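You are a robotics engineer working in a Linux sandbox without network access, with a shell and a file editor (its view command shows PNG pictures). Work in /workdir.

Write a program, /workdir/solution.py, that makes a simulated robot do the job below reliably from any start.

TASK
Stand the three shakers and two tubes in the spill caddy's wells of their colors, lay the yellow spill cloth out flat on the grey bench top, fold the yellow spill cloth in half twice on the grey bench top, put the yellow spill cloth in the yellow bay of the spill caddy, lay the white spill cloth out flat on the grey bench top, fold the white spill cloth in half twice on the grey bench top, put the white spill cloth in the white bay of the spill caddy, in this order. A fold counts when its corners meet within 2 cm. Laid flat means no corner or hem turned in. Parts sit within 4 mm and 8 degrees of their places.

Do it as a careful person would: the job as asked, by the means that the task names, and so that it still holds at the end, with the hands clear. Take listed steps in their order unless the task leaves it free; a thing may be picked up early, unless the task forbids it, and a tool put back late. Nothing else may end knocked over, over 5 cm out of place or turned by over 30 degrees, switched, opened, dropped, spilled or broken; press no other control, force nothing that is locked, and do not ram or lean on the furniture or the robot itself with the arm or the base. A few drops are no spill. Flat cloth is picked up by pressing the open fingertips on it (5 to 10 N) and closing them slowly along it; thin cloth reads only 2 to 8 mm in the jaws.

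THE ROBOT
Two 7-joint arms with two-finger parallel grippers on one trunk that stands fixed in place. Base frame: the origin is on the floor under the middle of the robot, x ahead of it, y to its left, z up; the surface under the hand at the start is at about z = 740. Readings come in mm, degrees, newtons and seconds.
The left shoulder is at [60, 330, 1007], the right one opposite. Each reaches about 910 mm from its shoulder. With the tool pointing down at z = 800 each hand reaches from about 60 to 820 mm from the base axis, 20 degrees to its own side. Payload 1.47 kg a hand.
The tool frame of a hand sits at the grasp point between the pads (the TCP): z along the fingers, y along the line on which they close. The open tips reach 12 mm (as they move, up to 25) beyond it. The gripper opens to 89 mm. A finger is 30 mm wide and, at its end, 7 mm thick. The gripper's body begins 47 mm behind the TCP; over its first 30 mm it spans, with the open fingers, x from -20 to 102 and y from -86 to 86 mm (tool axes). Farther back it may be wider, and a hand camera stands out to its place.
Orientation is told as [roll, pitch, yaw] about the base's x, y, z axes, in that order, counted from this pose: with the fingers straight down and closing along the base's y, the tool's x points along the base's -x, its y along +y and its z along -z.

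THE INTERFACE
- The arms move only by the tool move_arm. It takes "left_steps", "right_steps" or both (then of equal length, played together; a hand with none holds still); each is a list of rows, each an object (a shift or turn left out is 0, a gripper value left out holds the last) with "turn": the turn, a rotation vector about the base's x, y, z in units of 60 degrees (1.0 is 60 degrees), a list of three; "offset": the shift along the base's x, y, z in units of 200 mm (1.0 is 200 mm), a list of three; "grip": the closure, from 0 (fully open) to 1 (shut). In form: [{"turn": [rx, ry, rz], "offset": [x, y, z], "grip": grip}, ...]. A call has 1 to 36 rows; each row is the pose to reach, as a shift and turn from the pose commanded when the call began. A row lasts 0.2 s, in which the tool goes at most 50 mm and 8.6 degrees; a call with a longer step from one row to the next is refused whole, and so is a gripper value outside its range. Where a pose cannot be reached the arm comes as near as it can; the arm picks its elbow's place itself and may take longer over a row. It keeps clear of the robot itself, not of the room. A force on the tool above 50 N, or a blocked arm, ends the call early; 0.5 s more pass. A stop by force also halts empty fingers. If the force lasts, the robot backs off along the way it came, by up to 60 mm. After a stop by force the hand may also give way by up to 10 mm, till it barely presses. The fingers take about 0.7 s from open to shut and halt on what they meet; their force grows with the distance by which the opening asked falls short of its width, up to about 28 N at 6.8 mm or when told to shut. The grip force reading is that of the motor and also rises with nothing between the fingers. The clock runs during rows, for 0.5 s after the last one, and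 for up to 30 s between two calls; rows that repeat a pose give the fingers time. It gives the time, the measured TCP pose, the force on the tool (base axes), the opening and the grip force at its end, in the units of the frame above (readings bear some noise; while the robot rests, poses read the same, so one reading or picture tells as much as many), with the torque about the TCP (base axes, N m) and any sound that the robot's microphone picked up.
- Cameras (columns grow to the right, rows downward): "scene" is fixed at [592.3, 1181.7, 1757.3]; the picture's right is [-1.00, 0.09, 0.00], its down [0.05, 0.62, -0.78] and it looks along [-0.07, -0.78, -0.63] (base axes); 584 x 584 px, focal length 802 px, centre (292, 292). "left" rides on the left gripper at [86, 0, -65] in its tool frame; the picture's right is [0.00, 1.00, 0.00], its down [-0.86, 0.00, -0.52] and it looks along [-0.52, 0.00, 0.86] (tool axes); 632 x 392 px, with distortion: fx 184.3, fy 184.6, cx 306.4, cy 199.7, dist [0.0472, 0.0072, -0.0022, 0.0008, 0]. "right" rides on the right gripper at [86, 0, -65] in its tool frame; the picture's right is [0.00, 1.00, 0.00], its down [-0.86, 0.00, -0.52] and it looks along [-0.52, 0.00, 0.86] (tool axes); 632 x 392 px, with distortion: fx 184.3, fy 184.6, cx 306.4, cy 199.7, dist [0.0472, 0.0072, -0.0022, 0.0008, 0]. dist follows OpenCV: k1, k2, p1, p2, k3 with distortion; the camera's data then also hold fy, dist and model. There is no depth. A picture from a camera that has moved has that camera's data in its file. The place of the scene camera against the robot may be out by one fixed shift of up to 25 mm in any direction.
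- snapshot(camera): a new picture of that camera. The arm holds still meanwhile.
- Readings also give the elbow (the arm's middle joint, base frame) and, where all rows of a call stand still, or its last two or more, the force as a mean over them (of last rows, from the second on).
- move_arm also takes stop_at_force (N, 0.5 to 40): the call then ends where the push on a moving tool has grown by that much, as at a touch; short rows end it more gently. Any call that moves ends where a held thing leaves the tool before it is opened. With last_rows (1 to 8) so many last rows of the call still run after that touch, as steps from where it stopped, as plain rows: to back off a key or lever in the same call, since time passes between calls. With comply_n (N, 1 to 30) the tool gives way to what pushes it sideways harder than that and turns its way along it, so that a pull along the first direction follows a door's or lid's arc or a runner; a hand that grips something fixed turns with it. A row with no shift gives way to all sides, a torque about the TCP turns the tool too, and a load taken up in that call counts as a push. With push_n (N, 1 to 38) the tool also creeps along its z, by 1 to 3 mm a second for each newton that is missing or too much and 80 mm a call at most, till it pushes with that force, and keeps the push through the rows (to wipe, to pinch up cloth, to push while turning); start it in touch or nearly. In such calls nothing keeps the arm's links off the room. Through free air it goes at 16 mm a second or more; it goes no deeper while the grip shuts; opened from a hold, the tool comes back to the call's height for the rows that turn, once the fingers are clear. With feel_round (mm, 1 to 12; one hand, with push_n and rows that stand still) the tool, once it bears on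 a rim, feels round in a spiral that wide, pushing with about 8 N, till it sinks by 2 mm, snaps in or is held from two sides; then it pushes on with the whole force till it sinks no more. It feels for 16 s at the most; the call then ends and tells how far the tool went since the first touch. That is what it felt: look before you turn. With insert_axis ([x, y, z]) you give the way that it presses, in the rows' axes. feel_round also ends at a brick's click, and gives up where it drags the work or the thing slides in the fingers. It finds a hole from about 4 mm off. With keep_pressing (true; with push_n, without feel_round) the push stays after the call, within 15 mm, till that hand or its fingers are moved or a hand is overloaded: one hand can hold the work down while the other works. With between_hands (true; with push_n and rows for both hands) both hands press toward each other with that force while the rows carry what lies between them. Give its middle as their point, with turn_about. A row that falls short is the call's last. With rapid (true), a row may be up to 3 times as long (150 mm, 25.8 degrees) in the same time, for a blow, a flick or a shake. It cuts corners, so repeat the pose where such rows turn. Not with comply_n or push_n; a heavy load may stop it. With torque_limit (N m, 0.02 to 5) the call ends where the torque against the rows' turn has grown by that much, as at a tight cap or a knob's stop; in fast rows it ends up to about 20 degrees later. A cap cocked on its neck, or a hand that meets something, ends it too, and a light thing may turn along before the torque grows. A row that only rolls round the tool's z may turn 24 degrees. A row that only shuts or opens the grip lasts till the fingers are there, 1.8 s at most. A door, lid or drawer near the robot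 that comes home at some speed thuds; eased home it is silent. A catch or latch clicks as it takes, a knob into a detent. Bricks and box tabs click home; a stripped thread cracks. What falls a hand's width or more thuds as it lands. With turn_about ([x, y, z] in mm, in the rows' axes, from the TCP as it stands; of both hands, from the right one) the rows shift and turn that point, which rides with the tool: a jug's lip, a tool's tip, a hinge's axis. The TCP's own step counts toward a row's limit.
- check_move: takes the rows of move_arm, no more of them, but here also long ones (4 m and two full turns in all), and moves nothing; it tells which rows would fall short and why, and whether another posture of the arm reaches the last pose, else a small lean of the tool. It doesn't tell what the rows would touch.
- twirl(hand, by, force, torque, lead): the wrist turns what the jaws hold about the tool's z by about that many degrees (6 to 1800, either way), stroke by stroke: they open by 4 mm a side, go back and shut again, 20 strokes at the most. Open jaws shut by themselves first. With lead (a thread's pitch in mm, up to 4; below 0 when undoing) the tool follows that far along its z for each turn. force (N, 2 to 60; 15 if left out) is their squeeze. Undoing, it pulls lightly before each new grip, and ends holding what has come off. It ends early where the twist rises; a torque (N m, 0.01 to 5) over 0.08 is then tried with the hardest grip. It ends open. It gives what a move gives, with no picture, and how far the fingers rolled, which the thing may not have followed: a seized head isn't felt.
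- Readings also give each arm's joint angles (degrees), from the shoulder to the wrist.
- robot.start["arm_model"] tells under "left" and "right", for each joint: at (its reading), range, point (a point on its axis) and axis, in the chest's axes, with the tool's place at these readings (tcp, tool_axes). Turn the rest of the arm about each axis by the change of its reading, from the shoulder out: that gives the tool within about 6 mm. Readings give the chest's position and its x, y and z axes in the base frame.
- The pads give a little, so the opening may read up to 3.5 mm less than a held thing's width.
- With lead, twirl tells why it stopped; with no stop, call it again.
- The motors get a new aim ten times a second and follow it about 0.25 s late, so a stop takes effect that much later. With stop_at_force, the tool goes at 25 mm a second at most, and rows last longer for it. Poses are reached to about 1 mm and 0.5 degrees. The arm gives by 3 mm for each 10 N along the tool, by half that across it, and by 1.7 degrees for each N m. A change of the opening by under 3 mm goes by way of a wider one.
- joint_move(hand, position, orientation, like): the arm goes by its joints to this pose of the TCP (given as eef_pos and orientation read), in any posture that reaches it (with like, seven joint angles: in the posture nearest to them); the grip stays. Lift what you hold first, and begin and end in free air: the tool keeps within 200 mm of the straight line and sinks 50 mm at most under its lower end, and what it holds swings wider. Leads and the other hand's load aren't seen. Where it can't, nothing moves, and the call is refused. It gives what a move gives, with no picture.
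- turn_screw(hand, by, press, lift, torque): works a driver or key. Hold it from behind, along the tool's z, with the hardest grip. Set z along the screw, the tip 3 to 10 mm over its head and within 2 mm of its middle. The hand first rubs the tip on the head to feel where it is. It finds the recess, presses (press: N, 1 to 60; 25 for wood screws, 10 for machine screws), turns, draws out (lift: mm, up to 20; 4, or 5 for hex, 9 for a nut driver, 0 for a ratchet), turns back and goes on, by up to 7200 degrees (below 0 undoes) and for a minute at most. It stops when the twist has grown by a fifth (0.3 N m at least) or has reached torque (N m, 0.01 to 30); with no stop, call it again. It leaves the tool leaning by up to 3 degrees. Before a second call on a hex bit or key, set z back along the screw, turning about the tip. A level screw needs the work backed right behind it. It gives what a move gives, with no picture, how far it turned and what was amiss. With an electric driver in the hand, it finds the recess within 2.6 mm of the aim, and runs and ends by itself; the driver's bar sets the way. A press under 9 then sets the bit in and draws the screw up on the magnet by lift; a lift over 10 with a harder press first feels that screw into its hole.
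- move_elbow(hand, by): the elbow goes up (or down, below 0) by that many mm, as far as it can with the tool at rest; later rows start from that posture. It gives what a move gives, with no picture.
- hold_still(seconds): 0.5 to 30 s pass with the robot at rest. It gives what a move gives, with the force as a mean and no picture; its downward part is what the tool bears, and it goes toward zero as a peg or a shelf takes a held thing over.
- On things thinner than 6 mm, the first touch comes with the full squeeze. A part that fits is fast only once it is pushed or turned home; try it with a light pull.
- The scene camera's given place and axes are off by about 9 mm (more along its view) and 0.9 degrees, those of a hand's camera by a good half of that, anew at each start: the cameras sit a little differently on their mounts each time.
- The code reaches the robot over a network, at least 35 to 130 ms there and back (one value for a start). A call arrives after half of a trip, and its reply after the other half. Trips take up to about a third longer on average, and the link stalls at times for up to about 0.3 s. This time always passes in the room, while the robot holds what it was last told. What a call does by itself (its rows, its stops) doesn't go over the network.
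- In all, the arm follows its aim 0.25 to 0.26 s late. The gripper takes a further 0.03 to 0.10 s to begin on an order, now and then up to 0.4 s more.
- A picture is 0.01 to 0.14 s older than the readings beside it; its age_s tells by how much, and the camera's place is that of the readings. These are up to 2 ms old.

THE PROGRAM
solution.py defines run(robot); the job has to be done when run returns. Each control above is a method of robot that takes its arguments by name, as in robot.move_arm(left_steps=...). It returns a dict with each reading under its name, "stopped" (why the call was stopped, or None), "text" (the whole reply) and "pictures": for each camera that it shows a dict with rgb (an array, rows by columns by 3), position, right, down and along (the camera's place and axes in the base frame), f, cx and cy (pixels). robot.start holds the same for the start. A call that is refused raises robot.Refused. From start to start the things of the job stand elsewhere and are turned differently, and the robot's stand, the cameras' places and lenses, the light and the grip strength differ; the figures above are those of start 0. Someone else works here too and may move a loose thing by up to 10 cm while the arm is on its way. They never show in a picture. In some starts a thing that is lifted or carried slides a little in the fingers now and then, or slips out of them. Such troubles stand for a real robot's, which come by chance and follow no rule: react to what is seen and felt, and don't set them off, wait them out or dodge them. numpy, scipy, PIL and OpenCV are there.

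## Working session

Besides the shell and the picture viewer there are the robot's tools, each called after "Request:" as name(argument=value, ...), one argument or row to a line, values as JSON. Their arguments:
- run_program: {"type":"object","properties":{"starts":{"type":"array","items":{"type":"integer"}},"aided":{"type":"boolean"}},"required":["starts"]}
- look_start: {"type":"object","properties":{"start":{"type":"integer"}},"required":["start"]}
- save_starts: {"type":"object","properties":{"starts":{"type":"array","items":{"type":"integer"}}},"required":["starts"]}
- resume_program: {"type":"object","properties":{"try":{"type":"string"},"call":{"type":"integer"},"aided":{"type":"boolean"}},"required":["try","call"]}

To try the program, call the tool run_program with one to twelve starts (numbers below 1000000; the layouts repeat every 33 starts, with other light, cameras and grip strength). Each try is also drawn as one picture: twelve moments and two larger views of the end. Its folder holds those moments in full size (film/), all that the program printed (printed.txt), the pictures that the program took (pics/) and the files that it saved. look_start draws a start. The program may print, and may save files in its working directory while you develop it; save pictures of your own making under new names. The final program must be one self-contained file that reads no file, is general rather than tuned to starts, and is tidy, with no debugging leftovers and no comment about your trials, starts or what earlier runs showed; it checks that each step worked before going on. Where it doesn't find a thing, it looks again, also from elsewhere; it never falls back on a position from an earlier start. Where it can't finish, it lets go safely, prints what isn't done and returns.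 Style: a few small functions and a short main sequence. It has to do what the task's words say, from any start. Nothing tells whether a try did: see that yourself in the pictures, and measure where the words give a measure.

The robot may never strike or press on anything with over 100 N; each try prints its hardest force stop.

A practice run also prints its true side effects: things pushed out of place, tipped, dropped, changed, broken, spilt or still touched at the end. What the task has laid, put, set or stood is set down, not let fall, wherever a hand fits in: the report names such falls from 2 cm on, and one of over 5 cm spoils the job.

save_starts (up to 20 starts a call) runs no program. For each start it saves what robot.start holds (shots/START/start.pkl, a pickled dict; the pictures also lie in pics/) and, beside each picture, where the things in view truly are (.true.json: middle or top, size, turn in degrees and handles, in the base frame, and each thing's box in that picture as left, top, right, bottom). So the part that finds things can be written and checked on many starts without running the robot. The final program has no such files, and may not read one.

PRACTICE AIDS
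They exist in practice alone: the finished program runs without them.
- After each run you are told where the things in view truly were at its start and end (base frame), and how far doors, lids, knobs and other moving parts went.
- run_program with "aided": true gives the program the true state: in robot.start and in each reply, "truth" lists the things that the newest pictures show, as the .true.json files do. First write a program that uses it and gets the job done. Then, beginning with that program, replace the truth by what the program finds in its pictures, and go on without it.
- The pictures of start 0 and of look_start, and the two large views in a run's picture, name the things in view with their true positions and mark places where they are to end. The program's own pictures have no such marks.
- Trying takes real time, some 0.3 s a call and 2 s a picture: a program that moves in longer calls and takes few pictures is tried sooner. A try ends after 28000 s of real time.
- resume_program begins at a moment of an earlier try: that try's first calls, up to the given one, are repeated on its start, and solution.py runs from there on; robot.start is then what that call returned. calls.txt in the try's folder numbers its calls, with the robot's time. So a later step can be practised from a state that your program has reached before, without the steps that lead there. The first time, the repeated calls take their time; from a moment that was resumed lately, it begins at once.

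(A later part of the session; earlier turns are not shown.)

```bash
cd /workdir; cat dev/parts/10_core.py dev/parts/20_view.py
```

```text
"""Stock the spill caddy: stand the bottles in their wells, then flatten, fold and stow both cloths.

A hand pose is [x, y, z, turn, lean_x, lean_y] in mm and degrees: `turn` is the compass direction of
the hand's camera side, and `lean` is the way and angle by which the fingers point off straight down.
"""
import collections
import itertools
import math

import cv2
import numpy as np
from scipy import ndimage, optimize
from scipy.spatial.transform import Rotation

LEFT, RIGHT = "left", "right"
HANDS = (LEFT, RIGHT)
SIDE = {LEFT: 1.0, RIGHT: -1.0}
BENCH = 740.0
TIP = 24.5                  # the nearly shut fingertips reach this far beyond the TCP
FULL_OPEN = 88.6
TRAVEL = 990.0              # TCP height at which a hand, or a bottle in it, clears everything


class Trouble(Exception):
    """A step did not work out."""


# ---------------------------------------------------------------- geometry

def unit(v):
    return np.asarray(v, float) / max(np.linalg.norm(v), 1e-9)


def perp(v):
    return np.array([-v[1], v[0]])


def heading(v):
    return math.degrees(math.atan2(v[1], v[0]))


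def towards(degrees):
    return np.array([math.cos(math.radians(degrees)), math.sin(math.radians(degrees))])


def wrap(degrees):
    return (degrees + 180.0) % 360.0 - 180.0


def gap(a, b):
    return float(np.linalg.norm(np.asarray(a)[:2] - np.asarray(b)[:2]))


def pose(xy, z, turn, lean=(0.0, 0.0)):
    return np.array([xy[0], xy[1], z, turn, lean[0], lean[1]], float)


def raised(p, dz):
    return p + [0, 0, dz, 0, 0, 0]


def at_height(p, z):
    return raised(p, z - p[2])


def tool_axes(p):
    c, s = towards(p[3])
    lean = Rotation.from_rotvec([p[5], -p[4], 0.0], degrees=True).as_matrix()
    return lean @ np.array([[c, s, 0.0], [s, -c, 0.0], [0.0, 0.0, -1.0]])


# ---------------------------------------------------------------- the arms

UPPER_ARM, FOREARM, WRIST_OFFSET, WRIST_TO_TCP = 297.7, 351.2, 76.0, 247.0
FOREARM_KINK = math.radians(12.8)


def shoulder(hand):
    return np.array([60.0, 330.0 * SIDE[hand], 1007.0])


def bearing(hand, xy):
    return heading(np.asarray(xy)[:2] - shoulder(hand)[:2])


def wrist_turn(hand, xy, direction):
    """The value of `turn` for that direction which lies within the wrist's range at xy."""
    return bearing(hand, xy) + wrap(direction - bearing(hand, xy))


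def slack(hand, p):
    """How far (roughly in mm) a pose is from the arm's limits with the elbow up; below 0 is out of reach."""
    axes = tool_axes(p)
    z, radial = axes[:, 2], np.zeros(3)
    for _ in range(3):
        span = p[:3] - WRIST_TO_TCP * z - WRIST_OFFSET * radial - shoulder(hand)
        length, along, level = np.linalg.norm(span), unit(span), unit([*perp(span), 0.0])
        cosine = (FOREARM ** 2 + length ** 2 - UPPER_ARM ** 2) / (2 * FOREARM * length)
        droop = math.acos(np.clip(cosine, -1, 1)) + FOREARM_KINK
        under = math.cos(droop) * np.cross(level, along) - math.sin(droop) * along
        twist = math.atan(z @ level / (z @ under + math.copysign(0.1, z @ under)))
        radial = unit(np.cross(z, math.cos(twist) * level - math.sin(twist) * under))
    roll = math.degrees(math.atan2(np.cross(axes[:, 0], radial) @ z, axes[:, 0] @ radial))
    nominal = p[3] - bearing(hand, p)
    roll = nominal + wrap(roll - nominal)
    return min(UPPER_ARM + FOREARM - 3 - length, length - 165, 2 * (163 - abs(roll)), 3 * (68 - abs(math.degrees(twist))))


def way_slack(hand, poses):
    """The least slack along straight moves through the poses."""
    halves = [(a + b) / 2 for a, b in zip(poses, poses[1:])]
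    return min(slack(hand, p) for p in [*poses, *halves])


def closure(opening):
    return float(np.clip(1 - opening / FULL_OPEN, 0, 1))


class Rig:
    """The robot, with its latest readings and the corrections found for its hand cameras."""

    def __init__(self, robot):
        self.robot = robot
        self.pose, self.aim = {}, {}
        self.mount = {hand: np.zeros(6) for hand in HANDS}
        self.balance = {hand: np.ones(3) for hand in HANDS}
        self.sweep_shifts = itertools.cycle([(0, 0), (-50, 60), (-20, -70)])
        self.note(robot.start, dict.fromkeys(HANDS))

    def note(self, reply, aims):
        """Takes in a reply; `aims` gives the poses that were commanded, or None where the robot chose its own."""
        self.reply = reply
        for hand in HANDS:
            axes = Rotation.from_euler("xyz", reply[hand + "_orientation"], degrees=True).as_matrix() * [-1, 1, -1]
            lean = unit(axes[:2, 2]) * math.degrees(math.acos(np.clip(-axes[2, 2], -1, 1)))
            upright = tool_axes(pose((0, 0), 0, 0, lean)).T @ axes[:, 0]
            place = reply[hand + "_eef_pos"]
            rough = bearing(hand, place) + SIDE[hand] * reply[hand + "_joint angles"][6]
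            self.pose[hand] = np.array([*place, rough + wrap(-heading(upright) - rough), *lean])
        for hand, aim in aims.items():
            kept = aim is not None and not reply.get("stopped") and np.linalg.norm(aim - self.pose[hand]) < 6
            self.aim[hand] = 0.8 * aim + 0.2 * self.pose[hand] if kept else self.pose[hand].copy()

    def opening(self, hand):
        return self.reply[hand + "_opening"]

    def force(self, hand):
        return np.array(self.reply[hand + "_contact_force"])

    def moment(self, hand):
        return np.array(self.reply[hand + "_moment"])

    def play(self, paths, openings, **options):
        """One call of the robot: a row for each pose of the paths ({hand: poses}), with those openings."""
        steps = {}
        for hand, path in paths.items():
            start, back = self.aim[hand], tool_axes(self.aim[hand]).T
            steps[hand + "_steps"] = [
                {"offset": ((p - start)[:3] / 200).tolist(),
                 "turn": (Rotation.from_matrix(tool_axes(p) @ back).as_rotvec(degrees=True) / 60).tolist(),
                 **({} if opening is None else {"grip": closure(opening)})} for p, opening in zip(path, openings)]
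        self.note(self.robot.move_arm(**steps, **options),
                  {hand: None if "push_n" in options else path[-1] for hand, path in paths.items()})

    def move(self, ways, step=42.0, opening=None, settle=0, **options):
        """Moves hands together along straight legs ({hand: pose or poses}); tells whether they arrived."""
        ways = {hand: np.vstack([self.aim[hand], way]) for hand, way in ways.items()}
        legs = np.stack([np.diff(way, axis=0) for way in ways.values()])
        counts = np.maximum(np.linalg.norm(legs[..., :3], axis=2) / step, np.linalg.norm(legs[..., 3:], axis=2) / 7.5)
        marks = np.r_[0, np.cumsum(np.maximum(np.ceil(counts.max(axis=0)), 1))]
        ticks = np.arange(1, marks[-1] + 1 + settle)
        paths = {hand: np.stack([np.interp(ticks, marks, way[:, k]) for k in range(6)], 1) for hand, way in ways.items()}
        done = 0
        while done < len(ticks):
            swing = np.max([abs(path[done:, 3] - self.pose[hand][3]) for hand, path in paths.items()], axis=0)
            end = done + max(1, min(36, int(np.sum(np.maximum.accumulate(swing) < (75 if swing.max() > 95 else 96)))))
            self.play({hand: path[done:end] for hand, path in paths.items()}, itertools.repeat(opening), **options)
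            if self.reply["stopped"] or any(np.linalg.norm(self.pose[hand] - path[end - 1]) > 22 for hand, path in paths.items()):
                return False
            for hand in ways:
                self.centre_elbow(hand)
            done = end
        return True

    def centre_elbow(self, hand):
        """Brings a raised arm's elbow back over the line from its shoulder to its wrist, away from the walls."""
        p, joints = self.pose[hand], self.reply[hand + "_joint angles"]
        direction = bearing(hand, p[:3] - WRIST_TO_TCP * tool_axes(p)[:, 2])
        aside = (self.reply[hand + "_elbow"] - shoulder(hand))[:2] @ perp(towards(direction))
        try:
            if p[2] > TRAVEL - 45 and gap(p, (400, 0)) < 400 and abs(joints[2]) > 65 and self.opening(hand) > 45:
                upright = [-SIDE[hand] * direction, 10, 0, joints[3], 0, joints[5], joints[6]]
                self.note(self.robot.joint_move(hand=hand, position=p[:3].tolist(), like=[float(angle) for angle in upright],
                                                orientation=self.reply[hand + "_orientation"]), {hand: self.aim[hand]})
            elif p[2] > BENCH + 130 and abs(aside) > 65:
                self.note(self.robot.move_elbow(hand=hand, by=150), {hand: self.aim[hand]})
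        except self.robot.Refused as refusal:
            print("REFUSED", refusal)  #DEV
            pass

    def fingers(self, hands, openings, stance=lambda opening: 0.0, **options):
        """Takes the jaws through those openings; `stance` tells how the hands' poses change with the opening."""
        ahead = [*openings[1:], openings[-1]]
        self.play({hand: [self.aim[hand] + stance(opening) - stance(self.opening(hand)) for opening in ahead] for hand in hands},
                  openings, **options)

    def look(self, hand):
        picture = self.robot.snapshot(camera=hand)["pictures"][hand]
        return View(picture, self.mount[hand], self.balance[hand], self.pose[hand], self.opening(hand))


# ---------------------------------------------------------------- pictures

CAMERA_IN_TOOL = np.array([86.0, 0.0, -65.0])


class Grid:
    """A level raster over the bench: the first index runs along x, the second along y."""

    def __init__(self, low, high, step):
        self.low, self.step = np.array(low[:2], float), step
        counts = np.round((np.array(high[:2]) - self.low) / step).astype(int) + 1
        self.xy = self.low + step * np.stack(np.indices(counts), -1)

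    @classmethod
    def around(cls, centre, reach, step):
        return cls(np.array(centre[:2]) - reach, np.array(centre[:2]) + reach, step)

    def at(self, z):
        return np.dstack([self.xy, np.full(self.xy.shape[:2], float(z))])

    def place(self, index):
        return self.low + self.step * np.asarray(index, float)

    def peak(self, score):
        """Place and height of the highest point of a score map, finer than the raster."""
        index = np.array(np.unravel_index(np.argmax(score), score.shape))
        fine = index.astype(float)
        for axis, d in enumerate(np.eye(2, dtype=int)):
            if 0 < index[axis] < score.shape[axis] - 1:
                a, b, c = (score[tuple(index + k * d)] for k in (-1, 0, 1))
                fine[axis] += 0.5 * (a - c) / min(a - 2 * b + c, -1e-9)
        return self.place(fine), float(score.max())


BENCH_GRID = Grid((150, -950), (1100, 750), 4.0)


def box_corners(x, y, z):
    return np.array(list(itertools.product(x, y, z)), float)


class View:
    """One picture of a hand camera; `mount` and `balance` are that camera's corrections."""

    def __init__(self, picture, mount, balance, hand_pose, opening):
        self.picture, self.mount, self.balance = picture, mount, balance
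        self.rgb = np.asarray(picture["rgb"], np.float32)
        self.clear = np.zeros(self.rgb.shape[:2], np.uint8)
        self.clear[2:-2, 2:-2] = 1
        half, parts = opening / 2, [box_corners((-40, 46), (-75, 75), (-62, -42))]
        for side in (-1, 1):
            parts.append(box_corners((-21, 21), (side * (half - 7), side * (half + 19)), (-25, 22 if half > 40 else 31)))
            parts.append(box_corners((-24, 24), (side * (half - 7), side * (half + 44)), (-60, -14)))
        for part in parts:
            outline = self.pixels(hand_pose[:3] + part @ tool_axes(hand_pose).T, np.zeros(6))
            cv2.fillConvexPoly(self.clear, cv2.convexHull(outline.astype(np.int32)), 0)

    def frame(self, mount=None):
        mount = self.mount if mount is None else mount
        axes = np.stack([self.picture[k] for k in ("right", "down", "along")], 1)
        return self.picture["position"] + axes @ mount[:3], axes @ Rotation.from_rotvec(mount[3:], degrees=True).as_matrix()

    @property
    def place(self):
        return self.frame()[0]

    def pixels(self, points, mount=None):
        place, axes = self.frame(mount)
        local = (points - place) @ axes
        depth = np.maximum(local[..., 2], 1e-3)
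        x, y = np.clip(local[..., 0] / depth, -2.5, 2.5), np.clip(local[..., 1] / depth, -2.5, 2.5)
        k1, k2, p1, p2, k3 = self.picture.get("dist", np.zeros(5))
        r2 = x * x + y * y
        radial = 1 + r2 * (k1 + r2 * (k2 + r2 * k3))
        u = x * radial + 2 * p1 * x * y + p2 * (r2 + 2 * x * x)
        v = y * radial + p1 * (r2 + 2 * y * y) + 2 * p2 * x * y
        f = self.picture["f"]
        return np.stack([f * u + self.picture["cx"], self.picture.get("fy", f) * v + self.picture["cy"]], -1)

    def sample(self, points):
        """Colours at a 2-D array of points, balanced so that the bench is grey, and which points are in sight."""
        uv = self.pixels(points).astype(np.float32)
        rgb = cv2.remap(self.rgb, uv, None, cv2.INTER_CUBIC, borderMode=cv2.BORDER_REPLICATE)
        return (np.clip(rgb, 1, 255) * self.balance).astype(np.float32), cv2.remap(self.clear, uv, None, cv2.INTER_NEAREST) > 0

    def steepness(self, points):
        """Cosine of the angle between the line of sight and straight down."""
        rays = self.place - points
        return rays[..., 2] / np.linalg.norm(rays, axis=-1)


def hue_and_saturation(rgb):
    hsv = cv2.cvtColor(rgb, cv2.COLOR_RGB2HSV)
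    return hsv[..., 0], hsv[..., 1]


HUES = {"red": (3, 13, 0.38), "orange": (27, 11, 0.45), "yellow": (50, 13, 0.33),
        "green": (125, 35, 0.28), "blue": (220, 20, 0.30), "purple": (280, 28, 0.26)}


def coloured(rgb, colour):
    hue, saturation = hue_and_saturation(rgb)
    if colour == "black":
        value = rgb.max(-1)
        surroundings = cv2.morphologyEx(value, cv2.MORPH_CLOSE, np.ones((25, 25), np.uint8))
        usual = np.median(value[value > 0.5 * np.percentile(value, 90)])
        return (value < 0.68 * np.minimum(surroundings, 1.12 * usual)) & (saturation < 0.3)
    middle, spread, least = HUES[colour]
    return (abs(wrap(hue - middle)) < spread) & (saturation > least) & (rgb.max(-1) > 25)


def warmth(rgb):
    """Log ratio of red to blue: zero on the bench, whatever the shade, and above it on white cloth."""
    return np.log(rgb[..., 0] / rgb[..., 2])


def mosaic(views, grid, z, feature):
    """Mean of a feature over the views, each counting by how steeply it looks; and where any of them sees."""
    points = grid.at(z)
    total, weights = 0.0, 0.0
    for view in views:
        rgb, seen = view.sample(points)
        weight = seen * np.maximum(view.steepness(points) - 0.35, 0) ** 4
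        total, weights = total + weight * feature(rgb), weights + weight
    return (total / np.maximum(weights, 1e-12)).astype(np.float32), weights > 0


def biggest_blob(mask):
    labels, count = ndimage.label(mask)
    return labels == 1 + np.argmax(np.bincount(labels.ravel(), minlength=2)[1:]) if count else mask


def edge_match(view, centre, feature, shape, search):
    """Slides an outline over the level of `centre`, to where the feature steps up most on entering it.

    shape(offsets) gives the signed distance from the outline and which parts of it count.
    Returns the place and the height of the step, which is zero if the outline is out of sight.
    """
    size, step = 36.0, 0.75
    distance, used = shape(Grid.around((0, 0), size, step).xy)
    kernel = (-distance * np.exp(-distance ** 2 / 4.5) * used).astype(np.float32)
    grid = Grid.around(centre, size + step * round(search / step), step)
    rgb, seen = view.sample(grid.at(centre[2]))
    total = abs(kernel).sum()
    score = cv2.matchTemplate(feature(rgb).astype(np.float32), kernel * 2 / total, cv2.TM_CCORR)
    hidden = cv2.matchTemplate((~seen).astype(np.float32), abs(kernel) / total, cv2.TM_CCORR)
    inner = Grid(grid.low + size, grid.xy[-1, -1] - size, step)
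    place, strength = inner.peak(score * (hidden < 0.02))
    inside = abs(place - centre[:2]).max() < step * (round(search / step) - 0.6)
    return np.array([*place, centre[2]]), strength * inside


def camera_over(xy, height, turn, lean):
    """The hand pose that puts its camera at that height above xy."""
    p = pose((0, 0), 0, turn, lean * towards(turn))
    p[:3] = np.array([xy[0], xy[1], height]) - tool_axes(p) @ CAMERA_IN_TOOL
    return p
```

```bash
cd /workdir; cat dev/parts/40_room.py dev/parts/60_outline.py
```

```text
# ---------------------------------------------------------------- keeping track of the room

PARKED = {hand: pose((400, 370 * SIDE[hand]), 1030, 0) for hand in HANDS}
SURVEY = [
    {LEFT: pose((430, 380), 1070, 0, (14, 0)), RIGHT: pose((480, -330), 1080, 0, (18, 0))},
    {LEFT: pose((620, 230), 1070, 0, (40, 0)), RIGHT: pose((620, -150), 1070, 0, (40, 0))},
    {LEFT: pose((400, 260), 1070, 0, (14, 0)), RIGHT: pose((430, -30), 1070, 0, (14, 0))},
]


def other(hand):
    return LEFT if hand == RIGHT else RIGHT


def hand_boxes(opening):
    """Lowest and highest corners of boxes that hold the hand, in the tool's axes."""
    half = opening / 2
    return np.array([[(-16, -half - 12, -15), (16, half + 12, TIP)],
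                     [(-20, -half - 42, -47), (20, half + 42, -15)],
                     [(-25, -80, -80), (105, 80, -47)],
                     [(-70, -55, -300), (105, 55, -77)]], float)


class Room:
    """Where the bench, the caddy and the bottles were last seen."""

    def __init__(self):
        self.low = self.high = self.caddy = self.bare = self.zone = None
        self.cloths = {}
        self.chance = np.random.default_rng(0)
        self.bottles = {}           # colour: [x, y] if standing, [x, y, direction] if fallen, None if not known
        self.seated = set()
        self.misses = []            # (colour, place) of sightings that a close look did not bear out

    def well(self, colour):
        return on_caddy(self.caddy, BOTTLES[colour][2], RIM)[:2]

    def inside(self, xy):
        """Distance of points from the edge of the bench, below zero outside."""
        return np.minimum(xy - self.low, self.high - xy).min(axis=-1)

    def obstacles(self, without):
        cells = Grid((-120, -178), (120, 178), 178 / 15).xy.reshape(-1, 2)
        in_bay = np.any([(abs(cells - bay) < 86).all(-1) for bay in BAYS.values()], axis=0)
        points = [on_caddy(self.caddy, cell, RIM) for cell in cells[~in_bay]]
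        for colour, (radius, height, _) in BOTTLES.items():
            xy = self.well(colour) if colour in self.seated else self.bottles.get(colour)
            if xy is not None and colour != without:
                points += [[*(xy[:2] + radius * towards(a)), z] for a in range(0, 360, 30) for z in np.linspace(BENCH, FLOOR + height, 7)]
        return np.array(points)

    def clearance(self, p, opening, obstacles):
        """The least distance of the hand from the obstacles and from the walls behind and right of the bench."""
        axes, boxes = tool_axes(p), hand_boxes(opening)
        local = ((obstacles - p[:3]) @ axes)[:, None]
        apart = np.linalg.norm(np.maximum(np.maximum(boxes[:, 0] - local, local - boxes[:, 1]), 0), axis=-1).min()
        corners = p[:3] + np.vstack([box_corners(*box.T) for box in boxes]) @ axes.T
        return min(apart, self.high[0] - corners[:, 0].max() - 10, corners[:, 1].min() - self.low[1] - 10)


def rise(rig):
    """Brings low hands straight up, and inward as far as their reach asks."""
    for hand in HANDS:
        if rig.pose[hand][2] < TRAVEL - 50:
            up = at_height(rig.pose[hand], TRAVEL - 40)
            while slack(hand, up) < min(0, slack(hand, rig.pose[hand])) and gap(up, shoulder(hand)) > 550:
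                up[:2] -= 10 * towards(bearing(hand, up))
            rig.move({hand: [at_height(rig.pose[hand], max(rig.pose[hand][2], 890)), up]})


def travel(rig, hand, goal, **options):
    """Takes one hand to a pose in free air, with the other one out of its way."""
    idle = rig.aim[other(hand)]
    if gap(idle, PARKED[other(hand)]) > 20:
        rig.move({other(hand): [at_height(idle, max(idle[2], 890)), PARKED[other(hand)]]})
    return rig.move({hand: goal}, settle=2, **options)


def look_at(rig, hand, xy, height, turn=0.0, opening=FULL_OPEN):
    """A picture from as nearly above xy as the hand reaches; `turn` counts from the arm's own direction."""
    direction = bearing(hand, xy)
    choices = (camera_over(xy - back * towards(direction), height, direction + turn * share, lean)
               for back in range(0, 400, 25) for share in (1, 0.6) for lean in (14, 24, 34, 44))
    travel(rig, hand, next((p for p in choices if slack(hand, p) > 8), PARKED[hand]), opening=opening)
    return rig.look(hand)


def sweep(rig):
    """Pictures of the whole bench from both hands, each time from somewhat different places."""
    rise(rig)
    views, shift = [], next(rig.sweep_shifts)
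    for stop in SURVEY:
        rig.move({hand: p + [*shift, 0, 0, 0, 0] for hand, p in stop.items()}, opening=FULL_OPEN, settle=2)
        views += [rig.look(hand) for hand in HANDS]
    return views


def first_survey(rig, room):
    """Finds the bench and the caddy, and corrects the right camera's mount on the caddy's marks."""
    views = sweep(rig)
    for view in views[-2:]:
        balance_colours(view)
    room.low, room.high = find_bench(views)
    for _ in range(3):
        rough = spot_caddy(views)
        if rough is not None:
            spot = on_caddy(rough, (50, 0), RIM)[:2]
            close = [look_at(rig, RIGHT, spot, height, turn) for height, turn in ((1040, -100), (1020, 0), (1040, 100))]
            room.caddy = fit_caddy([view for view in views[1::2] + close], rough, calibrate=True)
            if room.caddy is not None:
                return note_things(room, views + close)
        views = sweep(rig)
    raise Trouble("the spill caddy was not found")


def note_things(room, views):
    room.bare = mosaic(views, BENCH_GRID, BENCH, looks_like_bench)[0] > 0.5
    for colour in BAYS:
        mask = cloth_mask(views, room, colour, BENCH_GRID)[0]
        if mask.any():
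            room.cloths[colour] = BENCH_GRID.xy[mask].mean(axis=0)
    for colour in BOTTLES.keys() - room.seated:
        allowed = (room.inside(BENCH_GRID.xy) > 25) & (BENCH_GRID.xy[..., 0] > room.low[0] + 60 * (colour == "black"))
        for place in [place for name, place in room.misses if name == colour]:
            allowed = allowed * np.where(np.linalg.norm(BENCH_GRID.xy - place[:2], axis=-1) < 25, 0.6, 1.0)
        place, fit = spot_cap(views, colour, BENCH + BOTTLES[colour][1], BENCH_GRID, allowed)
        if fit < 0.42:
            lying, lying_fit = spot_fallen(views, colour, BENCH_GRID, allowed)
            place, fit = (lying, lying_fit) if lying_fit > fit + 0.28 else (place, fit)
        room.bottles[colour] = place if fit > 0.15 else None


def survey(rig, room):
    views = sweep(rig)
    rough = spot_caddy(views)
    if rough is not None and np.linalg.norm(wrap(rough - room.caddy)) > 8:
        room.caddy = rough
    note_things(room, views)


def caddy_in_place(room, view):
    """Whether the picture shows the caddy where it was; small shifts are taken over."""
    exact = fit_caddy([view], room.caddy)
    if exact is not None:
        room.caddy = exact
        return True
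    marks = caddy_marks(view, room.caddy, 5)
    return any(gap(view.pixels(on_caddy(room.caddy, local, local[2])), pixel) < 1.5 for local, pixel in marks)


def find_caddy(rig, room, opening):
    """Looks for the caddy from above, with whatever the right hand holds."""
    for height, turn in ((1080, 0), (1110, 70), (1110, -70)):
        view = look_at(rig, RIGHT, room.caddy[:2], height, turn, opening)
        rough = spot_caddy([view])
        if rough is not None:
            exact = fit_caddy([view], rough)
            room.caddy = rough if exact is None else exact
            if exact is not None:
                return


# ---------------------------------------------------------------- seeing a cloth

SHEET = 250.0               # side of a spill cloth
CLOTH = BENCH + 3.0


def yellowness(rgb):
    hue = hue_and_saturation(rgb)[0]
    return (1 - rgb[..., 2] / rgb[..., 1]) * (abs(hue - 52) < 20) / 0.7


def whiteness(rgb):
    smooth = cv2.GaussianBlur(rgb, (0, 0), 1.0)
    vivid = ndimage.binary_dilation(hue_and_saturation(smooth)[1] > 0.24, iterations=2)
    level = 3 * warmth(smooth) + np.log(rgb[..., 1])
    dull = ~vivid & (rgb[..., 1] > 0.5 * np.median(rgb[..., 1]))
    return (level - np.percentile(level[dull], 42)) * ~vivid / 0.45 if dull.any() else 0 * level


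CLOTH_FEATURES = {"yellow": yellowness, "white": whiteness}
Corner = collections.namedtuple("Corner", "place back ahead angle flaw index")


class Outline:
    """The rim of a cloth as seen from above: points 1 mm apart, anticlockwise, and its corners."""

    def __init__(self, mask, grid):
        contour = max(cv2.findContours(mask.astype(np.uint8), cv2.RETR_EXTERNAL, cv2.CHAIN_APPROX_NONE)[0], key=len)
        loop = ndimage.gaussian_filter1d(grid.place(contour[:, 0, ::-1]), 1.2, axis=0, mode="wrap")
        loop = np.vstack([loop, loop[:1]])
        run = np.r_[0, np.cumsum(np.linalg.norm(np.diff(loop, axis=0), axis=1))]
        self.points = np.stack([np.interp(np.arange(run[-1]), run, loop[:, k]) for k in (0, 1)], 1)
        self.area, self.centre = mask.sum() * grid.step ** 2, grid.xy[mask].mean(axis=0)
        self.corners = [self.corner(index) for index in self.bends()]

    def depth(self, xy):
        """How far a point lies inside the outline; below zero outside."""
        return cv2.pointPolygonTest(self.points.astype(np.float32), (float(xy[0]), float(xy[1])), True)

    def between(self, first, second):
        """The points from one corner anticlockwise to another."""
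        return np.roll(self.points, -first.index, 0)[:(second.index - first.index) % len(self.points) + 1]

    def bends(self, reach=22):
        back, ahead = (np.roll(self.points, k, 0) - self.points for k in (reach, -reach))
        angles = np.degrees(np.arctan2(ahead[:, 0] * back[:, 1] - ahead[:, 1] * back[:, 0], (back * ahead).sum(1))) % 360
        return np.flatnonzero((angles < 140) & (angles == ndimage.minimum_filter1d(angles, 2 * reach + 1, mode="wrap")))

    def corner(self, index):
        """The bend at that point; its flaw is near zero if it is sharp and square, like a corner of the cloth."""
        lines = []
        for sign in (-1, 1):
            side = self.points.take(index + sign * np.arange(8, 42), axis=0, mode="wrap")
            direction = np.linalg.svd(side - side.mean(0))[2][0]
            lines += [side.mean(0), direction * np.sign(direction @ (side[-1] - side[0]))]
        start, back, end, ahead = lines
        tip = start + back * np.linalg.lstsq(np.c_[back, -ahead], end - start, rcond=None)[0][0]
        blunt = np.linalg.norm(self.points - tip, axis=1).min()
        angle = math.degrees(math.acos(np.clip(back @ ahead, -1, 1)))
        flaw = abs(angle - 88) / 16 + max(blunt - 2, 0) / 4
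        return Corner(tip if blunt < 6 else self.points[index], back, ahead, angle, flaw, index)

    def box(self):
        """The smallest rectangle round the cloth: its middle, the direction of its long side, and both sides."""
        middle, sides, turn = cv2.minAreaRect(self.points.astype(np.float32))
        return np.array(middle), towards(turn + 90 * (sides[1] > sides[0])), max(sides), min(sides)


def cloth_mask(views, room, colour, grid):
    """The cells covered by that cloth, and the cells that are in sight."""
    feature, seen = mosaic(views, grid, CLOTH, CLOTH_FEATURES[colour])
    valid = seen & (beyond_caddy(room.caddy, grid.xy) > 2) & (room.inside(grid.xy) > (14 if colour == "white" else -80))
    bare = (valid & ~ndimage.binary_dilation(feature > 0.45, iterations=int(12 / grid.step))).astype(np.float32)
    blur = lambda image: cv2.GaussianBlur(image, (0, 0), 45 / grid.step)
    mask = valid & (feature - blur(feature * bare) / (blur(bare) + 0.02) > 0.45)
    mask = ndimage.binary_fill_holes(ndimage.binary_closing(mask, iterations=2))
    return biggest_blob(ndimage.binary_opening(mask)), seen


def see_cloth(rig, room, colour):
    """The cloth's outline, from as many pictures as it takes to see all round it."""
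    views, spot = [], room.cloths[colour]
    for attempt in range(6):
        hand = RIGHT if gap(room.cloths[colour], shoulder(RIGHT)) < 760 and room.cloths[colour][1] < room.zone[1] + 170 else LEFT
        views.append(look_at(rig, hand, spot, 1120))
        grid = Grid.around(room.cloths[colour], 330, 1.5)
        mask, seen = cloth_mask(views, room, colour, grid)
        if mask.sum() * grid.step ** 2 < 3000:
            survey(rig, room)
            views, spot = [], room.cloths[colour]
            continue
        room.cloths[colour] = grid.xy[mask].mean(axis=0)
        unseen = ndimage.binary_dilation(mask, iterations=4) & ~seen
        if not unseen.any() or len(views) == 3:
            return report(Outline(mask, grid), views, colour)  #DEV
        spot = (grid.xy[biggest_blob(unseen)].mean(axis=0) * 2 + room.cloths[colour]) / 3
    raise Trouble(f"the {colour} cloth was not found")


def report(o, views, colour):  #DEV
    import glob  #DEV
    g = Grid.around(o.centre, 210, 1.25); im = np.dstack([mosaic(views, g, CLOTH, lambda r: r[..., k])[0] for k in (2, 1, 0)])  #DEV
    im = np.clip(im, 0, 255).astype("u1")[::-1, ::-1].copy(); px = lambda p: tuple(int(v) for v in ((g.xy[-1, -1] - p) / 1.25)[::-1])  #DEV
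    for p in o.points[::12]: cv2.circle(im, px(p), 0, (0, 0, 255), 1)  #DEV
    for c in o.corners: cv2.putText(im, f"{c.angle:.0f}/{c.flaw:.1f}", px(c.place), 0, .4, (255, 0, 0), 1)  #DEV
    n = len(glob.glob("o_*.png")); b = o.box()  #DEV
    cv2.putText(im, f"{P.get('tag', '')} {o.area ** .5:.0f} {b[2]:.0f}x{b[3]:.0f}", (3, 330), 0, .5, (0, 0, 255), 1); cv2.imwrite(f"o_{n:02d}_{colour}.png", im)  #DEV
    print("SEE", n, colour, P.get("tag"), len(views), o.centre, f"side {o.area ** .5:.1f} box {b[2]:.1f} {b[3]:.1f}", [(round(c.angle), round(float(c.flaw), 1)) for c in o.corners])  #DEV
    return o  #DEV
P = {}  #DEV
```

```bash
cd /workdir; cat dev/parts/70_cloth.py dev/parts/80_fold.py
```

```text
# ---------------------------------------------------------------- handling a cloth

LAYER = 2.2                 # thickness of one layer of cloth
PINCH = 50.0                # opening from which a pleat is pinched up
ABOVE = 880.0
OUT, HOME = np.array([1.0, 0.0]), np.array([-1.0, 0.0])


def tips_at(xy, height, turn, lean=(0.0, 0.0)):
    """The hand pose that has the middle between its fingertips at that height over the bench."""
    p = pose(xy, BENCH + 1 + height, turn, lean)
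    p[:3] -= TIP * tool_axes(p)[:, 2]
    return p


def choose_zone(room, colour):
    """The middle of the free lane on the bench in which that cloth is laid out and folded."""
    xy = BENCH_GRID.xy[BENCH_GRID.xy[..., 0] < 680]
    right = max([room.low[1], *xy[beyond_caddy(room.caddy, xy) < 8][:, 1]])
    left = room.high[1] - (160 if colour == "yellow" else 20)
    y = (left + right) / 2 if left - right < 440 else np.clip(20, right + 220, left - 220)
    room.zone = np.array([room.low[0] + 200, y])


def holding(rig, hands):
    return all(rig.opening(hand) > 1.2 for hand in hands)


def keeping_still(side, least=10):
    """The stance for which the finger on that side stays where it is while the jaws move."""
    return lambda opening: pose(-np.array(side) * max(opening, least) / 2, 0, 0)


def withdraw(rig, hands):
    """Draws open fingers back along the tool, then up."""
    clear = {hand: rig.aim[hand] - [*(45 * tool_axes(rig.aim[hand])[:, 2]), 0, 0, 0] for hand in hands}
    rig.move({hand: [p, pose(p, max(ABOVE + 40, p[2]), p[3])] for hand, p in clear.items()}, step=25)


def release(rig, hands, opening=PINCH, still=(0.0, 0.0)):
    """Lets go of the cloth, after lowering it if it still hangs from a hand."""
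    aloft = [hand for hand in hands if holding(rig, [hand]) and rig.pose[hand][2] > BENCH + 85]
    if aloft:
        rig.move({hand: at_height(rig.aim[hand], ABOVE - 30) for hand in aloft}, step=25)
        rig.move({hand: at_height(rig.aim[hand], BENCH + 55) for hand in aloft}, step=12, stop_at_force=4)
    thickness = max(10, *(rig.opening(hand) for hand in hands))
    openings = [0, *np.linspace(thickness, opening, 6)[1:], opening] if any(still) else [opening]
    rig.fingers(hands, openings, keeping_still(still, thickness))
    withdraw(rig, hands)


def hover(rig, grips, width=PINCH):
    if len(grips) == 1:
        (hand, p), = grips.items()
        way = [at_height(p, TRAVEL - 30)] * (gap(p, rig.aim[hand]) > 150) + [at_height(p, ABOVE)]
        travel(rig, hand, way, opening=width)
    else:
        rig.move({hand: [at_height(p, TRAVEL - 30), at_height(p, ABOVE)] for hand, p in grips.items()}, opening=width, settle=1)


def pinch(rig, grips, width=PINCH, force=7, still=(0.0, 0.0)):
    """Pinches up a pleat under each hovering hand; a hand that comes up empty tries again, wider and harder."""
    empty = dict(grips)
    for jaws, push in ((width, force), (width + 14, force + 3)):
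        rig.move({hand: raised(p, 22) for hand, p in empty.items()}, step=25, settle=1, opening=jaws)
        rig.move(empty, step=6, stop_at_force=5)
        closing = np.linspace(jaws, 0, 9)[1:] if any(still) else [jaws / 2, 0]
        rig.fingers(list(empty), [jaws, jaws, jaws, *closing, 0], keeping_still(still), push_n=push)
        print("PINCH", jaws, push, [rig.opening(hand) for hand in grips])  #DEV
        empty = {hand: p for hand, p in grips.items() if not holding(rig, [hand])}
        if not empty:
            return True
        rig.move({hand: raised(rig.aim[hand], 24) for hand in empty})
    release(rig, list(grips))
    return False


def trail(end, direction, profile):
    """Poses that come to `end` in that direction; the profile gives how far back and how much higher each is."""
    return [end + [*(-back * direction), up, 0, 0, 0] for back, up in profile]


def laying_way(end, direction, hang, run):
    """Poses that brush cloth hanging that far below the fingers over the bench, and trail it to `end`."""
    return trail(end, direction, [(run, hang + 22), (run - 15, hang - 12), (hang + 10, hang - 28), (30, 16), (0, 0)])


def easiest_grip(room, spots):
    """The handiest way to pinch at one of the (rating, spot, turn) given, as (hand, pose); or None."""
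    options, obstacles = [], room.obstacles(None)
    for (rating, spot, turn), hand, flip, lean in itertools.product(spots, HANDS, (0, 180), (0, 15, 30)):
        p = tips_at(spot, LAYER + lean / 5, wrist_turn(hand, spot, turn + flip), lean * towards(bearing(hand, spot)))
        home = pose(room.zone, 900, p[3])
        reach = way_slack(hand, [p, at_height(p, TRAVEL - 30), home])
        if reach > 3 and room.inside(spot) > 30 and room.clearance(p, PINCH, obstacles) > 5:
            options.append((rating + lean / 20 - min(reach, 60) / 200, hand, p))
    return min(options, key=lambda option: option[0])[1:] if options else None


def slide_in(rig, room, outline):
    """Draws the cloth over the bench to the middle of the lane, by the rim that faces it."""
    way = room.zone + [20, 0] - outline.centre
    rim = next(d for d in range(0, 400, 2) if outline.depth(outline.centre + d * unit(way)) < 0)
    grip = easiest_grip(room, [(back / 30, outline.centre + (rim - back) * unit(way), heading(way) + 90) for back in (32, 60)])
    if grip is None:
        raise Trouble("the cloth is out of reach")
    hand, p = grip
    hover(rig, {hand: p})
    if pinch(rig, {hand: p}):
        end = tips_at(p[:2] + way, 8, p[3])
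        rig.move({hand: [raised(p, 10), raised(end, 4), end]}, step=30)
        release(rig, [hand], still=-unit(way))


def drag_out(rig, room, outline, corners):
    """Lifts the cloth by its best corner till it hangs free, and draws it out along the lane."""
    spots = []
    for corner in corners:
        inward = unit(corner.back + corner.ahead)
        spot = corner.place + inward * np.clip(27 / math.tan(math.radians(min(corner.angle, 120) / 2)) + 9, 32, 55)
        spots.append((doubt(corner) + room.chance.random() / 2, spot, heading(inward)))
    grip = easiest_grip(room, spots or [(0, outline.centre, 0)])
    if grip is None:
        raise Trouble("no corner of the cloth is within reach")
    hand, p = grip
    hover(rig, {hand: p})
    if not pinch(rig, {hand: p}):
        return
    x, y = room.low[0] + 85, room.zone[1]
    turn = wrist_turn(hand, room.zone, 90 * SIDE[hand])
    lift = [at_height(p, 860), at_height(p, 950), pose((x + 290, y), 1090, turn, (20, 0))]
    if rig.move({hand: lift}, step=35, settle=3):
        rig.move({hand: [pose((x + 300, y), 1070, turn, (20, 0)), pose((x + 40, y), 810, turn), tips_at((x, y), 8, turn)]}, step=28)
    release(rig, [hand])


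def doubt(corner):
    """Near zero for what looks like a free corner of the cloth; pointed tips mostly hide one."""
    return min(corner.flaw, 1.4 if corner.angle < 75 else 2.2)


def end_grip(outline, corner, side, chord, turning):
    """The spot nearest to a corner where both fingers, closing across the rim, stand on cloth; and the rim's way."""
    rim = side if side @ chord > 0.6 and corner.flaw < 1.5 else chord
    inward = turning * perp(rim)
    for along, deep in sorted(itertools.product(range(20, 84, 5), range(29, 60, 5)), key=lambda step: step[0] + 1.5 * step[1]):
        spot = corner.place + along * rim + deep * inward
        if all(outline.depth(spot + u * rim + v * inward) > 0 for u in (-8, 8) for v in (-25, 27)):
            return spot, heading(-rim)
    return None


def hem_way(room, turns, width, direction):
    """The ways of both hands that lay a hanging sheet down along the lane."""
    end = room.low[0] + (105 if direction[0] < 0 else 365)
    ways = {hand: laying_way(tips_at((end, room.zone[1] + SIDE[hand] * width / 2), 7, turns[hand]), direction, 216, 290)
            for hand in HANDS}
    for way in ways.values():
        way[0][4] = way[1][4] = 8.0 * (direction[0] < 0)
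    return ways


def edge_grips(room, outline, first, second):
    """Poses for both hands on the rim between two corners, their turns and the direction for laying it; or None.

    The sheet is laid toward the strip of cloth outside the grips, which would otherwise end up turned over.
    """
    chord = unit(second.place - first.place)
    ends = [end_grip(outline, first, first.ahead, chord, 1), end_grip(outline, second, second.back, -chord, -1)]
    if None in ends:
        return None
    width, obstacles = gap(ends[0][0], ends[1][0]), room.obstacles(None)
    for flips in ((0, 0), (180, 0), (0, 180)):
        splay = np.clip((135 + sum(flips) / 3.6 - width) / 3, 0, 20)
        for order, direction in sorted(((ends, HOME), (ends[::-1], OUT)), key=lambda way: way[0][1][0][1] - way[0][0][0][1] + 30 * way[1][0]):
            line = unit(order[0][0] - order[1][0])
            swing = wrap(90 - heading(line))
            grips, turns = {}, {}
            for hand, (spot, outward), flip in zip(HANDS, order, flips):
                grips[hand] = tips_at(spot, LAYER + splay / 5, wrist_turn(hand, spot, outward + flip), -splay * SIDE[hand] * line)
                turns[hand] = grips[hand][3] + swing + wrap(90 * SIDE[hand] + flip - grips[hand][3] - swing)
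            ways = hem_way(room, turns, max(width, 170), direction)
            if abs(swing) < 120 and splay < 20 and all(
                    way_slack(hand, [grips[hand], at_height(grips[hand], TRAVEL - 30), *ways[hand]]) > 0
                    and room.clearance(grips[hand], PINCH, obstacles) > 5 for hand in HANDS):
                return grips, turns, direction
    return None


def find_hem(room, outline):
    """A plan for lifting the cloth by the two corners that most likely end one hem, or None."""
    rated = []
    for first, second in itertools.permutations(outline.corners, 2):
        length = gap(first.place, second.place)
        outside = (first.place - outline.between(first, second)) @ perp(unit(second.place - first.place))
        if 150 < length < 285 and outside.max() < 45:
            odd = doubt(first) + doubt(second) + abs(length - SHEET + 5) / 35 + (outside.max() - outside.min()) / 25
            rated.append((odd + room.chance.random() / 2, first, second))
    plans = (edge_grips(room, outline, first, second) for _, first, second in sorted(rated, key=lambda pair: pair[0]))
    return next((plan for plan in plans if plan is not None), None)


def lay_out(rig, room, grips, turns, direction):
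    """Lifts the cloth by one hem with both hands, draws the hem taut and lays the sheet down."""
    hover(rig, grips)
    if not pinch(rig, grips, force=6):
        return
    start = hem_way(room, turns, gap(*grips.values()), direction)
    for hand, way in start.items():
        way[0][5] = -SIDE[hand] * np.linalg.norm(grips[hand][4:])
    if rig.move({hand: [at_height(grips[hand], 900), start[hand][0]] for hand in HANDS}, step=30, settle=3):
        rig.move({hand: way[0] for hand, way in hem_way(room, turns, SHEET - 20, direction).items()}, step=2.5, stop_at_force=1.5)
        width = gap(*rig.aim.values()) - 12
        print("taut", gap(*grips.values()), width, rig.force(LEFT), rig.force(RIGHT), direction, grips)  #DEV
        rig.move(hem_way(room, turns, width, direction), step=25)
    release(rig, HANDS, still=-direction)


def is_flat(outline, least_side):
    _, _, length, width = outline.box()
    square = len(outline.corners) == 4 and all(corner.flaw < 1.5 and corner.angle < 106 for corner in outline.corners)
    return square and width > SHEET - 12 and outline.area > max(0.95 * length * width, least_side ** 2)


def flatten(rig, room, colour):
    """Lays the cloth out by its hems till it is flat; where that does not help, draws it out by one corner."""
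    areas = []
    for _ in range(14):
        outline = see_cloth(rig, room, colour)
        if is_flat(outline, SHEET - 9.5 - 0.6 * sum(area > 0.88 * SHEET ** 2 for area in areas)):
            return outline
        areas.append(outline.area)
        stuck = len(areas) > 3 and areas[-1] < min(1.08 * max(areas[-4:-1]), 0.75 * SHEET ** 2)
        plan = None if stuck else find_hem(room, outline)
        if gap(outline.centre, room.zone) > 160:
            P["tag"] = "slide"  #DEV
            slide_in(rig, room, outline)
        elif plan is None:
            P["tag"] = "drag"  #DEV
            drag_out(rig, room, outline, outline.corners)
            areas.clear()
        else:
            P["tag"] = "lay"  #DEV
            lay_out(rig, room, *plan)
        room.cloths[colour] = room.zone + [30, 0]
    raise Trouble(f"the {colour} cloth does not lie flat")


# ---------------------------------------------------------------- folding

FINGER = 7.0                # thickness of a fingertip
Pack = collections.namedtuple("Pack", "outline end hem corner top size")


def unroll(rig, hands, forward, iron=False):
    """Pins the trailed cloth with the rear finger while the front one lets the held part fall forward."""
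    thickness = max(10, *(rig.opening(hand) for hand in hands))
    rig.move({hand: raised(rig.aim[hand], -14) for hand in hands}, step=4, stop_at_force=3)
    rig.fingers(hands, [0, 0, 0], push_n=5)
    rig.fingers(hands, [0, *np.linspace(thickness, PINCH, 6)[1:], PINCH, PINCH], keeping_still(-forward, thickness), push_n=5)
    if iron:
        rig.move({hand: [raised(rig.aim[hand], 5), rig.aim[hand] + [*(40 * forward), 5, 0, 0, 0]] for hand in hands}, step=6)
    withdraw(rig, hands)


def first_fold(rig, room, outline):
    """Pinches a ridge along the sheet's middle line, lifts it till both halves hang, and trails them down."""
    corners = np.array([corner.place for corner in outline.corners])
    middles = (corners + np.roll(corners, 1, 0)) / 2
    line = max(middles - np.roll(middles, 2, 0), key=lambda v: v[1])
    reach = np.linalg.norm(line) / 2 - 34
    grips, ways = {}, {}
    for hand in HANDS:
        spot = corners.mean(0) + SIDE[hand] * reach * unit(line) + P.get("off1", 0) * perp(unit(line))
        grips[hand] = tips_at(spot, LAYER, wrist_turn(hand, spot, heading(SIDE[hand] * line)))
        end = tips_at((room.low[0] + 300, room.zone[1] + SIDE[hand] * reach), 13, 90 * SIDE[hand])
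        ways[hand] = laying_way(end, OUT, 92, 230)
    hover(rig, grips)
    if pinch(rig, grips):
        if rig.move({hand: [raised(p, 125), raised(ways[hand][0], 12)] for hand, p in grips.items()}, step=20, settle=2):
            rig.move(ways, step=20)
        if P.get("pin1") and holding(rig, HANDS) and rig.pose[LEFT][2] < BENCH + 50:
            unroll(rig, HANDS, OUT, P["pin1"] == 2)
        else:
            release(rig, HANDS, 36, -OUT)


def side_towards(outline, direction):
    """The outward direction of that side of the cloth which most nearly faces this way."""
    long = outline.box()[1]
    return max((long, -long, perp(long), -perp(long)), key=lambda side: side @ direction)


def easy_turn(rig, hand, xy, direction):
    """Of the two turns that put the jaws square to that direction, the handier one."""
    turns = (wrist_turn(hand, xy, direction + flip) for flip in (90, -90))
    return min(turns, key=lambda turn: abs(turn - bearing(hand, xy)) + 0.2 * abs(turn - rig.aim[hand][3]))


def straddle(hold, out, height, drop, turn):
    """The stance with one fingertip on `hold` at that height, and the other one farther `out`, lower by `drop`."""
    def stance(opening):
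        span = max(opening, 2.4 * abs(drop), 10) + FINGER
        tilt = math.degrees(math.asin(drop / span))
        return tips_at(hold + out * (span - FINGER) / 2, height - drop * (1 - FINGER / span) / 2, turn, -tilt * out)
    return stance


def press_evenly(rig, hand, hold, out, height, drop, turn, jaws, force):
    """Sets both fingertips down and tilts the hand till they share the push; returns the stance that does so."""
    stance = straddle(hold, out, height, drop, turn)
    rig.move({hand: raised(stance(jaws), 24)}, step=25, settle=2, opening=jaws)
    idle_force, idle_moment = rig.force(hand), rig.moment(hand)
    rig.move({hand: raised(stance(jaws), -3)}, step=6, stop_at_force=5)
    rig.fingers([hand], [jaws] * 4, push_n=force)
    for _ in range(3):
        push = rig.force(hand) - idle_force
        moment = 1000 * (rig.moment(hand) - idle_moment) - np.cross(TIP * tool_axes(rig.pose[hand])[:, 2], push)
        share = np.clip(moment[:2] @ -perp(out) / max(push[2], 3) / (jaws + FINGER) * 2, -1, 1)
        print(f"share {share:.2f} drop {drop:.1f} z {rig.pose[hand][2] - stance(jaws)[2]:.1f}", push)  #DEV
        if abs(share) < 0.55:
            break
        drop -= 1.2 * share
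        level = straddle(hold, out, height, drop, turn)
        rig.play({hand: [rig.aim[hand] + level(jaws) - stance(jaws)] * 5}, [jaws] * 5, push_n=force)
        stance = level
    return stance


def pinch_rim(rig, hand, rim, out, span, layers, turn):
    """Holds the cloth down `span` inside its rim, and gathers all its layers up from outside with the other finger."""
    jaws, thickness = span + 7, layers * LAYER
    hover(rig, {hand: tips_at(rim + (7 - span) / 2 * out, 0, turn)}, jaws)
    stance = press_evenly(rig, hand, rim - span * out, out, thickness, thickness + P.get("drop", 1.0), turn, jaws, P.get("force", 10))
    rig.fingers([hand], [jaws, *np.linspace(jaws, 0, 11)[1:], 0], stance, push_n=P.get("force", 10))
    print("RIM", span, layers, rig.opening(hand), rig.reply[hand + "_grip_force"])  #DEV
    return holding(rig, [hand])


MEETING = np.array([520.0, 50.0, 1010.0])       # where the right hand meets the hem of the hanging cloth
BITE = 30.0                 # how far its fingers reach in from the hem


def hang_up(rig, to_hem, pleat):
    """Lifts the cloth by the pleat in the left hand, and turns its hem toward the right hand."""
    direction, p = bearing(RIGHT, MEETING), rig.aim[LEFT]
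    top = tips_at(MEETING[:2] + to_hem * towards(direction), MEETING[2] - BENCH + P.get("below", 75) - pleat, direction)
    return rig.move({LEFT: [pose(p, p[2] + 25, p[3]), pose(p, p[2] + 130, p[3]), top]}, step=22, settle=2) and holding(rig, [LEFT])


def hand_over(rig):
    """The right hand clamps the four hanging layers at their hem, and the left one lets go."""
    direction = bearing(RIGHT, MEETING)
    clamp = pose(MEETING + [*((BITE - TIP) * towards(direction)), 0], MEETING[2], direction, 85 * towards(direction))
    before = clamp - [*(85 * towards(direction)), 0, 0, 0, 0]
    back = pose(before[:2] - 40 * towards(direction), 1030, direction, 30 * towards(direction))
    if rig.move({RIGHT: [back, before]}, opening=FULL_OPEN, settle=1):
        P["front"](rig, before)  #DEV
        rig.move({RIGHT: clamp}, step=15, settle=2)
        rig.fingers([RIGHT], [60, 45, 30, 15, 0, 0, 0])
        print("CLAMP", rig.opening(LEFT), rig.opening(RIGHT), rig.force(LEFT), rig.force(RIGHT))  #DEV
        P["own"](rig, RIGHT, "clamp")  #DEV
    if not holding(rig, [RIGHT]) or rig.opening(RIGHT) > 20:
        rig.move({RIGHT: [before, back, PARKED[RIGHT]]}, opening=FULL_OPEN)
        return False
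    rig.fingers([LEFT], [44])
    up = raised(rig.aim[LEFT], 55)
    rig.move({LEFT: [up, up + [-20, 90, 0, 0, 0, 0], PARKED[LEFT]]})
    rig.move({RIGHT: pose(clamp, 980, direction)}, step=20, settle=2)
    P["own"](rig, RIGHT, "hang")  #DEV
    return holding(rig, [RIGHT])


def lift_strip(rig, outline):
    """Pinches a ridge across the middle of the strip and hangs it up."""
    middle, _, _, width = outline.box()
    hem = side_towards(outline, HOME)
    p = tips_at(middle + P.get("tohem", 0) * hem, 2 * LAYER, wrist_turn(LEFT, middle, heading(-hem)))
    hover(rig, {LEFT: p}, P.get("w2", PINCH))
    return pinch(rig, {LEFT: p}, P.get("w2", PINCH), P.get("f2", 8)) and hang_up(rig, width / 2 - P.get("tohem", 0), P.get("w2", PINCH) / 2)


def lift_loop(rig, pack, span):
    """Gathers the folded cloth up by its second fold and hangs it up."""
    middle = pack.outline.box()[0]
    rim = middle - pack.end * pack.size[0] / 2
    turn = wrist_turn(LEFT, middle, heading(-pack.hem))
    return pinch_rim(rig, LEFT, rim, -pack.end, span, 4, turn) and hang_up(rig, pack.size[1] / 2, span)


def lay_pack(rig, way, out):
    """Lays the pack that hangs from the right hand down along that way."""
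    if rig.move({RIGHT: at_height(way[0], 975)}, step=30, settle=2) and rig.move({RIGHT: way}, step=14) and P.get("pin3"):
        unroll(rig, [RIGHT], out)
    else:
        release(rig, [RIGHT], PINCH, -out)


def top_corner(view, corner, end, hem):
    """The corner of the uppermost layer: where the shade first falls off, going outward from the pack's middle."""
    steps = np.arange(-64, 16, 0.6)
    places = corner + steps[:, None, None] * end + steps[None, :, None] * hem
    rgb, top = view.sample(np.dstack([places, np.full(places.shape[:2], BENCH + 10)]))
    for axis, blur in enumerate(((1.2, 3.5), (3.5, 1.2))):
        shade = ndimage.gaussian_filter(np.log(rgb[..., :2].mean(-1)), blur)
        top &= ~np.maximum.accumulate(ndimage.correlate1d(shade, [1, 0, 0, 0, 0, -1, 0], axis) > 0.07, axis)
    cells = places[biggest_blob(ndimage.binary_opening(top, np.ones((11, 11))))]
    P["close"] = (rgb, top)  #DEV
    return cells[np.argmax(cells @ (end + hem))] + 2 * (end + hem) if len(cells) else corner - 64 * (end + hem)


def close_look(rig, xy, direction):
    """A picture from low over xy, with the camera on that side of the hand if the arm allows."""
    choices = (camera_over(xy, BENCH + 170, wrist_turn(RIGHT, xy, direction + swing), lean)
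               for lean in (17, 30) for swing in (0, 90, -90, 180))
    p = max(choices, key=lambda p: min(slack(RIGHT, p), 15))
    travel(rig, RIGHT, [at_height(p, 930), p], opening=FULL_OPEN)
    return rig.look(RIGHT)


def nearer_hand(xy):
    return RIGHT if gap(xy, shoulder(RIGHT)) < 660 else LEFT


def see_pack(rig, room, colour, end, hem):
    """The twice folded cloth, whose open sides face roughly those ways."""
    outline = see_cloth(rig, room, colour)
    end, hem = side_towards(outline, end), side_towards(outline, hem)
    near = outline.points[np.linalg.norm(outline.points - outline.points[np.argmax(outline.points @ (end + hem))], axis=1) < 30]
    corner = (near @ end).max() * end + (near @ hem).max() * hem
    spot = corner + 25 * (end + hem)
    top = top_corner(close_look(rig, spot, heading(end + hem)), corner, end, hem)
    return Pack(outline, end, hem, corner, top, np.ptp(outline.points @ np.c_[end, hem], axis=0))


def pack_way(middle, out, reach, span, turn, floor, slant=np.zeros(2)):
    """Poses that lay a hanging pack down round that middle, its held side ending toward `out`."""
    hang, run = 2 * reach - span, reach - span + 8
    tilt = P.get("lean3", 15)
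    profile = ((run + 62, hang + 26, 0), (run + 62, hang - 2, 0), (run + 35, hang - 12, tilt / 3), (22, 38, tilt), (0, 14 + max(tilt - 15, 0) / 2.5, tilt))
    return [tips_at(middle + out * (run - back), floor + up, turn, slant - lean * out) for back, up, lean in profile]


def bay_ways(room, colour, reach, span, flip):
    """The ways to lay a pack into its bay with the hand's camera on that side of it, as (cost, out, poses)."""
    middle, obstacles = bay_middle(room, colour), room.obstacles(None)
    ahead = towards(bearing(RIGHT, middle))
    for quarter, lean in itertools.product(range(4), (0, 10, 20, 30, 40)):
        out = towards(room.caddy[2] + 90 * quarter)
        way = pack_way(middle, out, reach, span, wrist_turn(RIGHT, middle, heading(out) + flip), FLOOR - BENCH, lean * ahead)
        spare = way_slack(RIGHT, [at_height(way[0], 940), *way])
        if spare > 0:
            free = min(room.clearance(way[-1] + [*(14 * out), 0, 0, 0, 0], span + 5, obstacles), *(room.clearance(p, 20, obstacles) for p in way))
            if free > 1:
                yield lean * (0.2 + abs(ahead @ perp(out)) + max(ahead @ out, 0)) / 10 - min(spare, 20) / 20 - min(free, 10) / 10, out, way


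def bay_middle(room, colour):
    return on_caddy(room.caddy, BAYS[colour], FLOOR)[:2]
```

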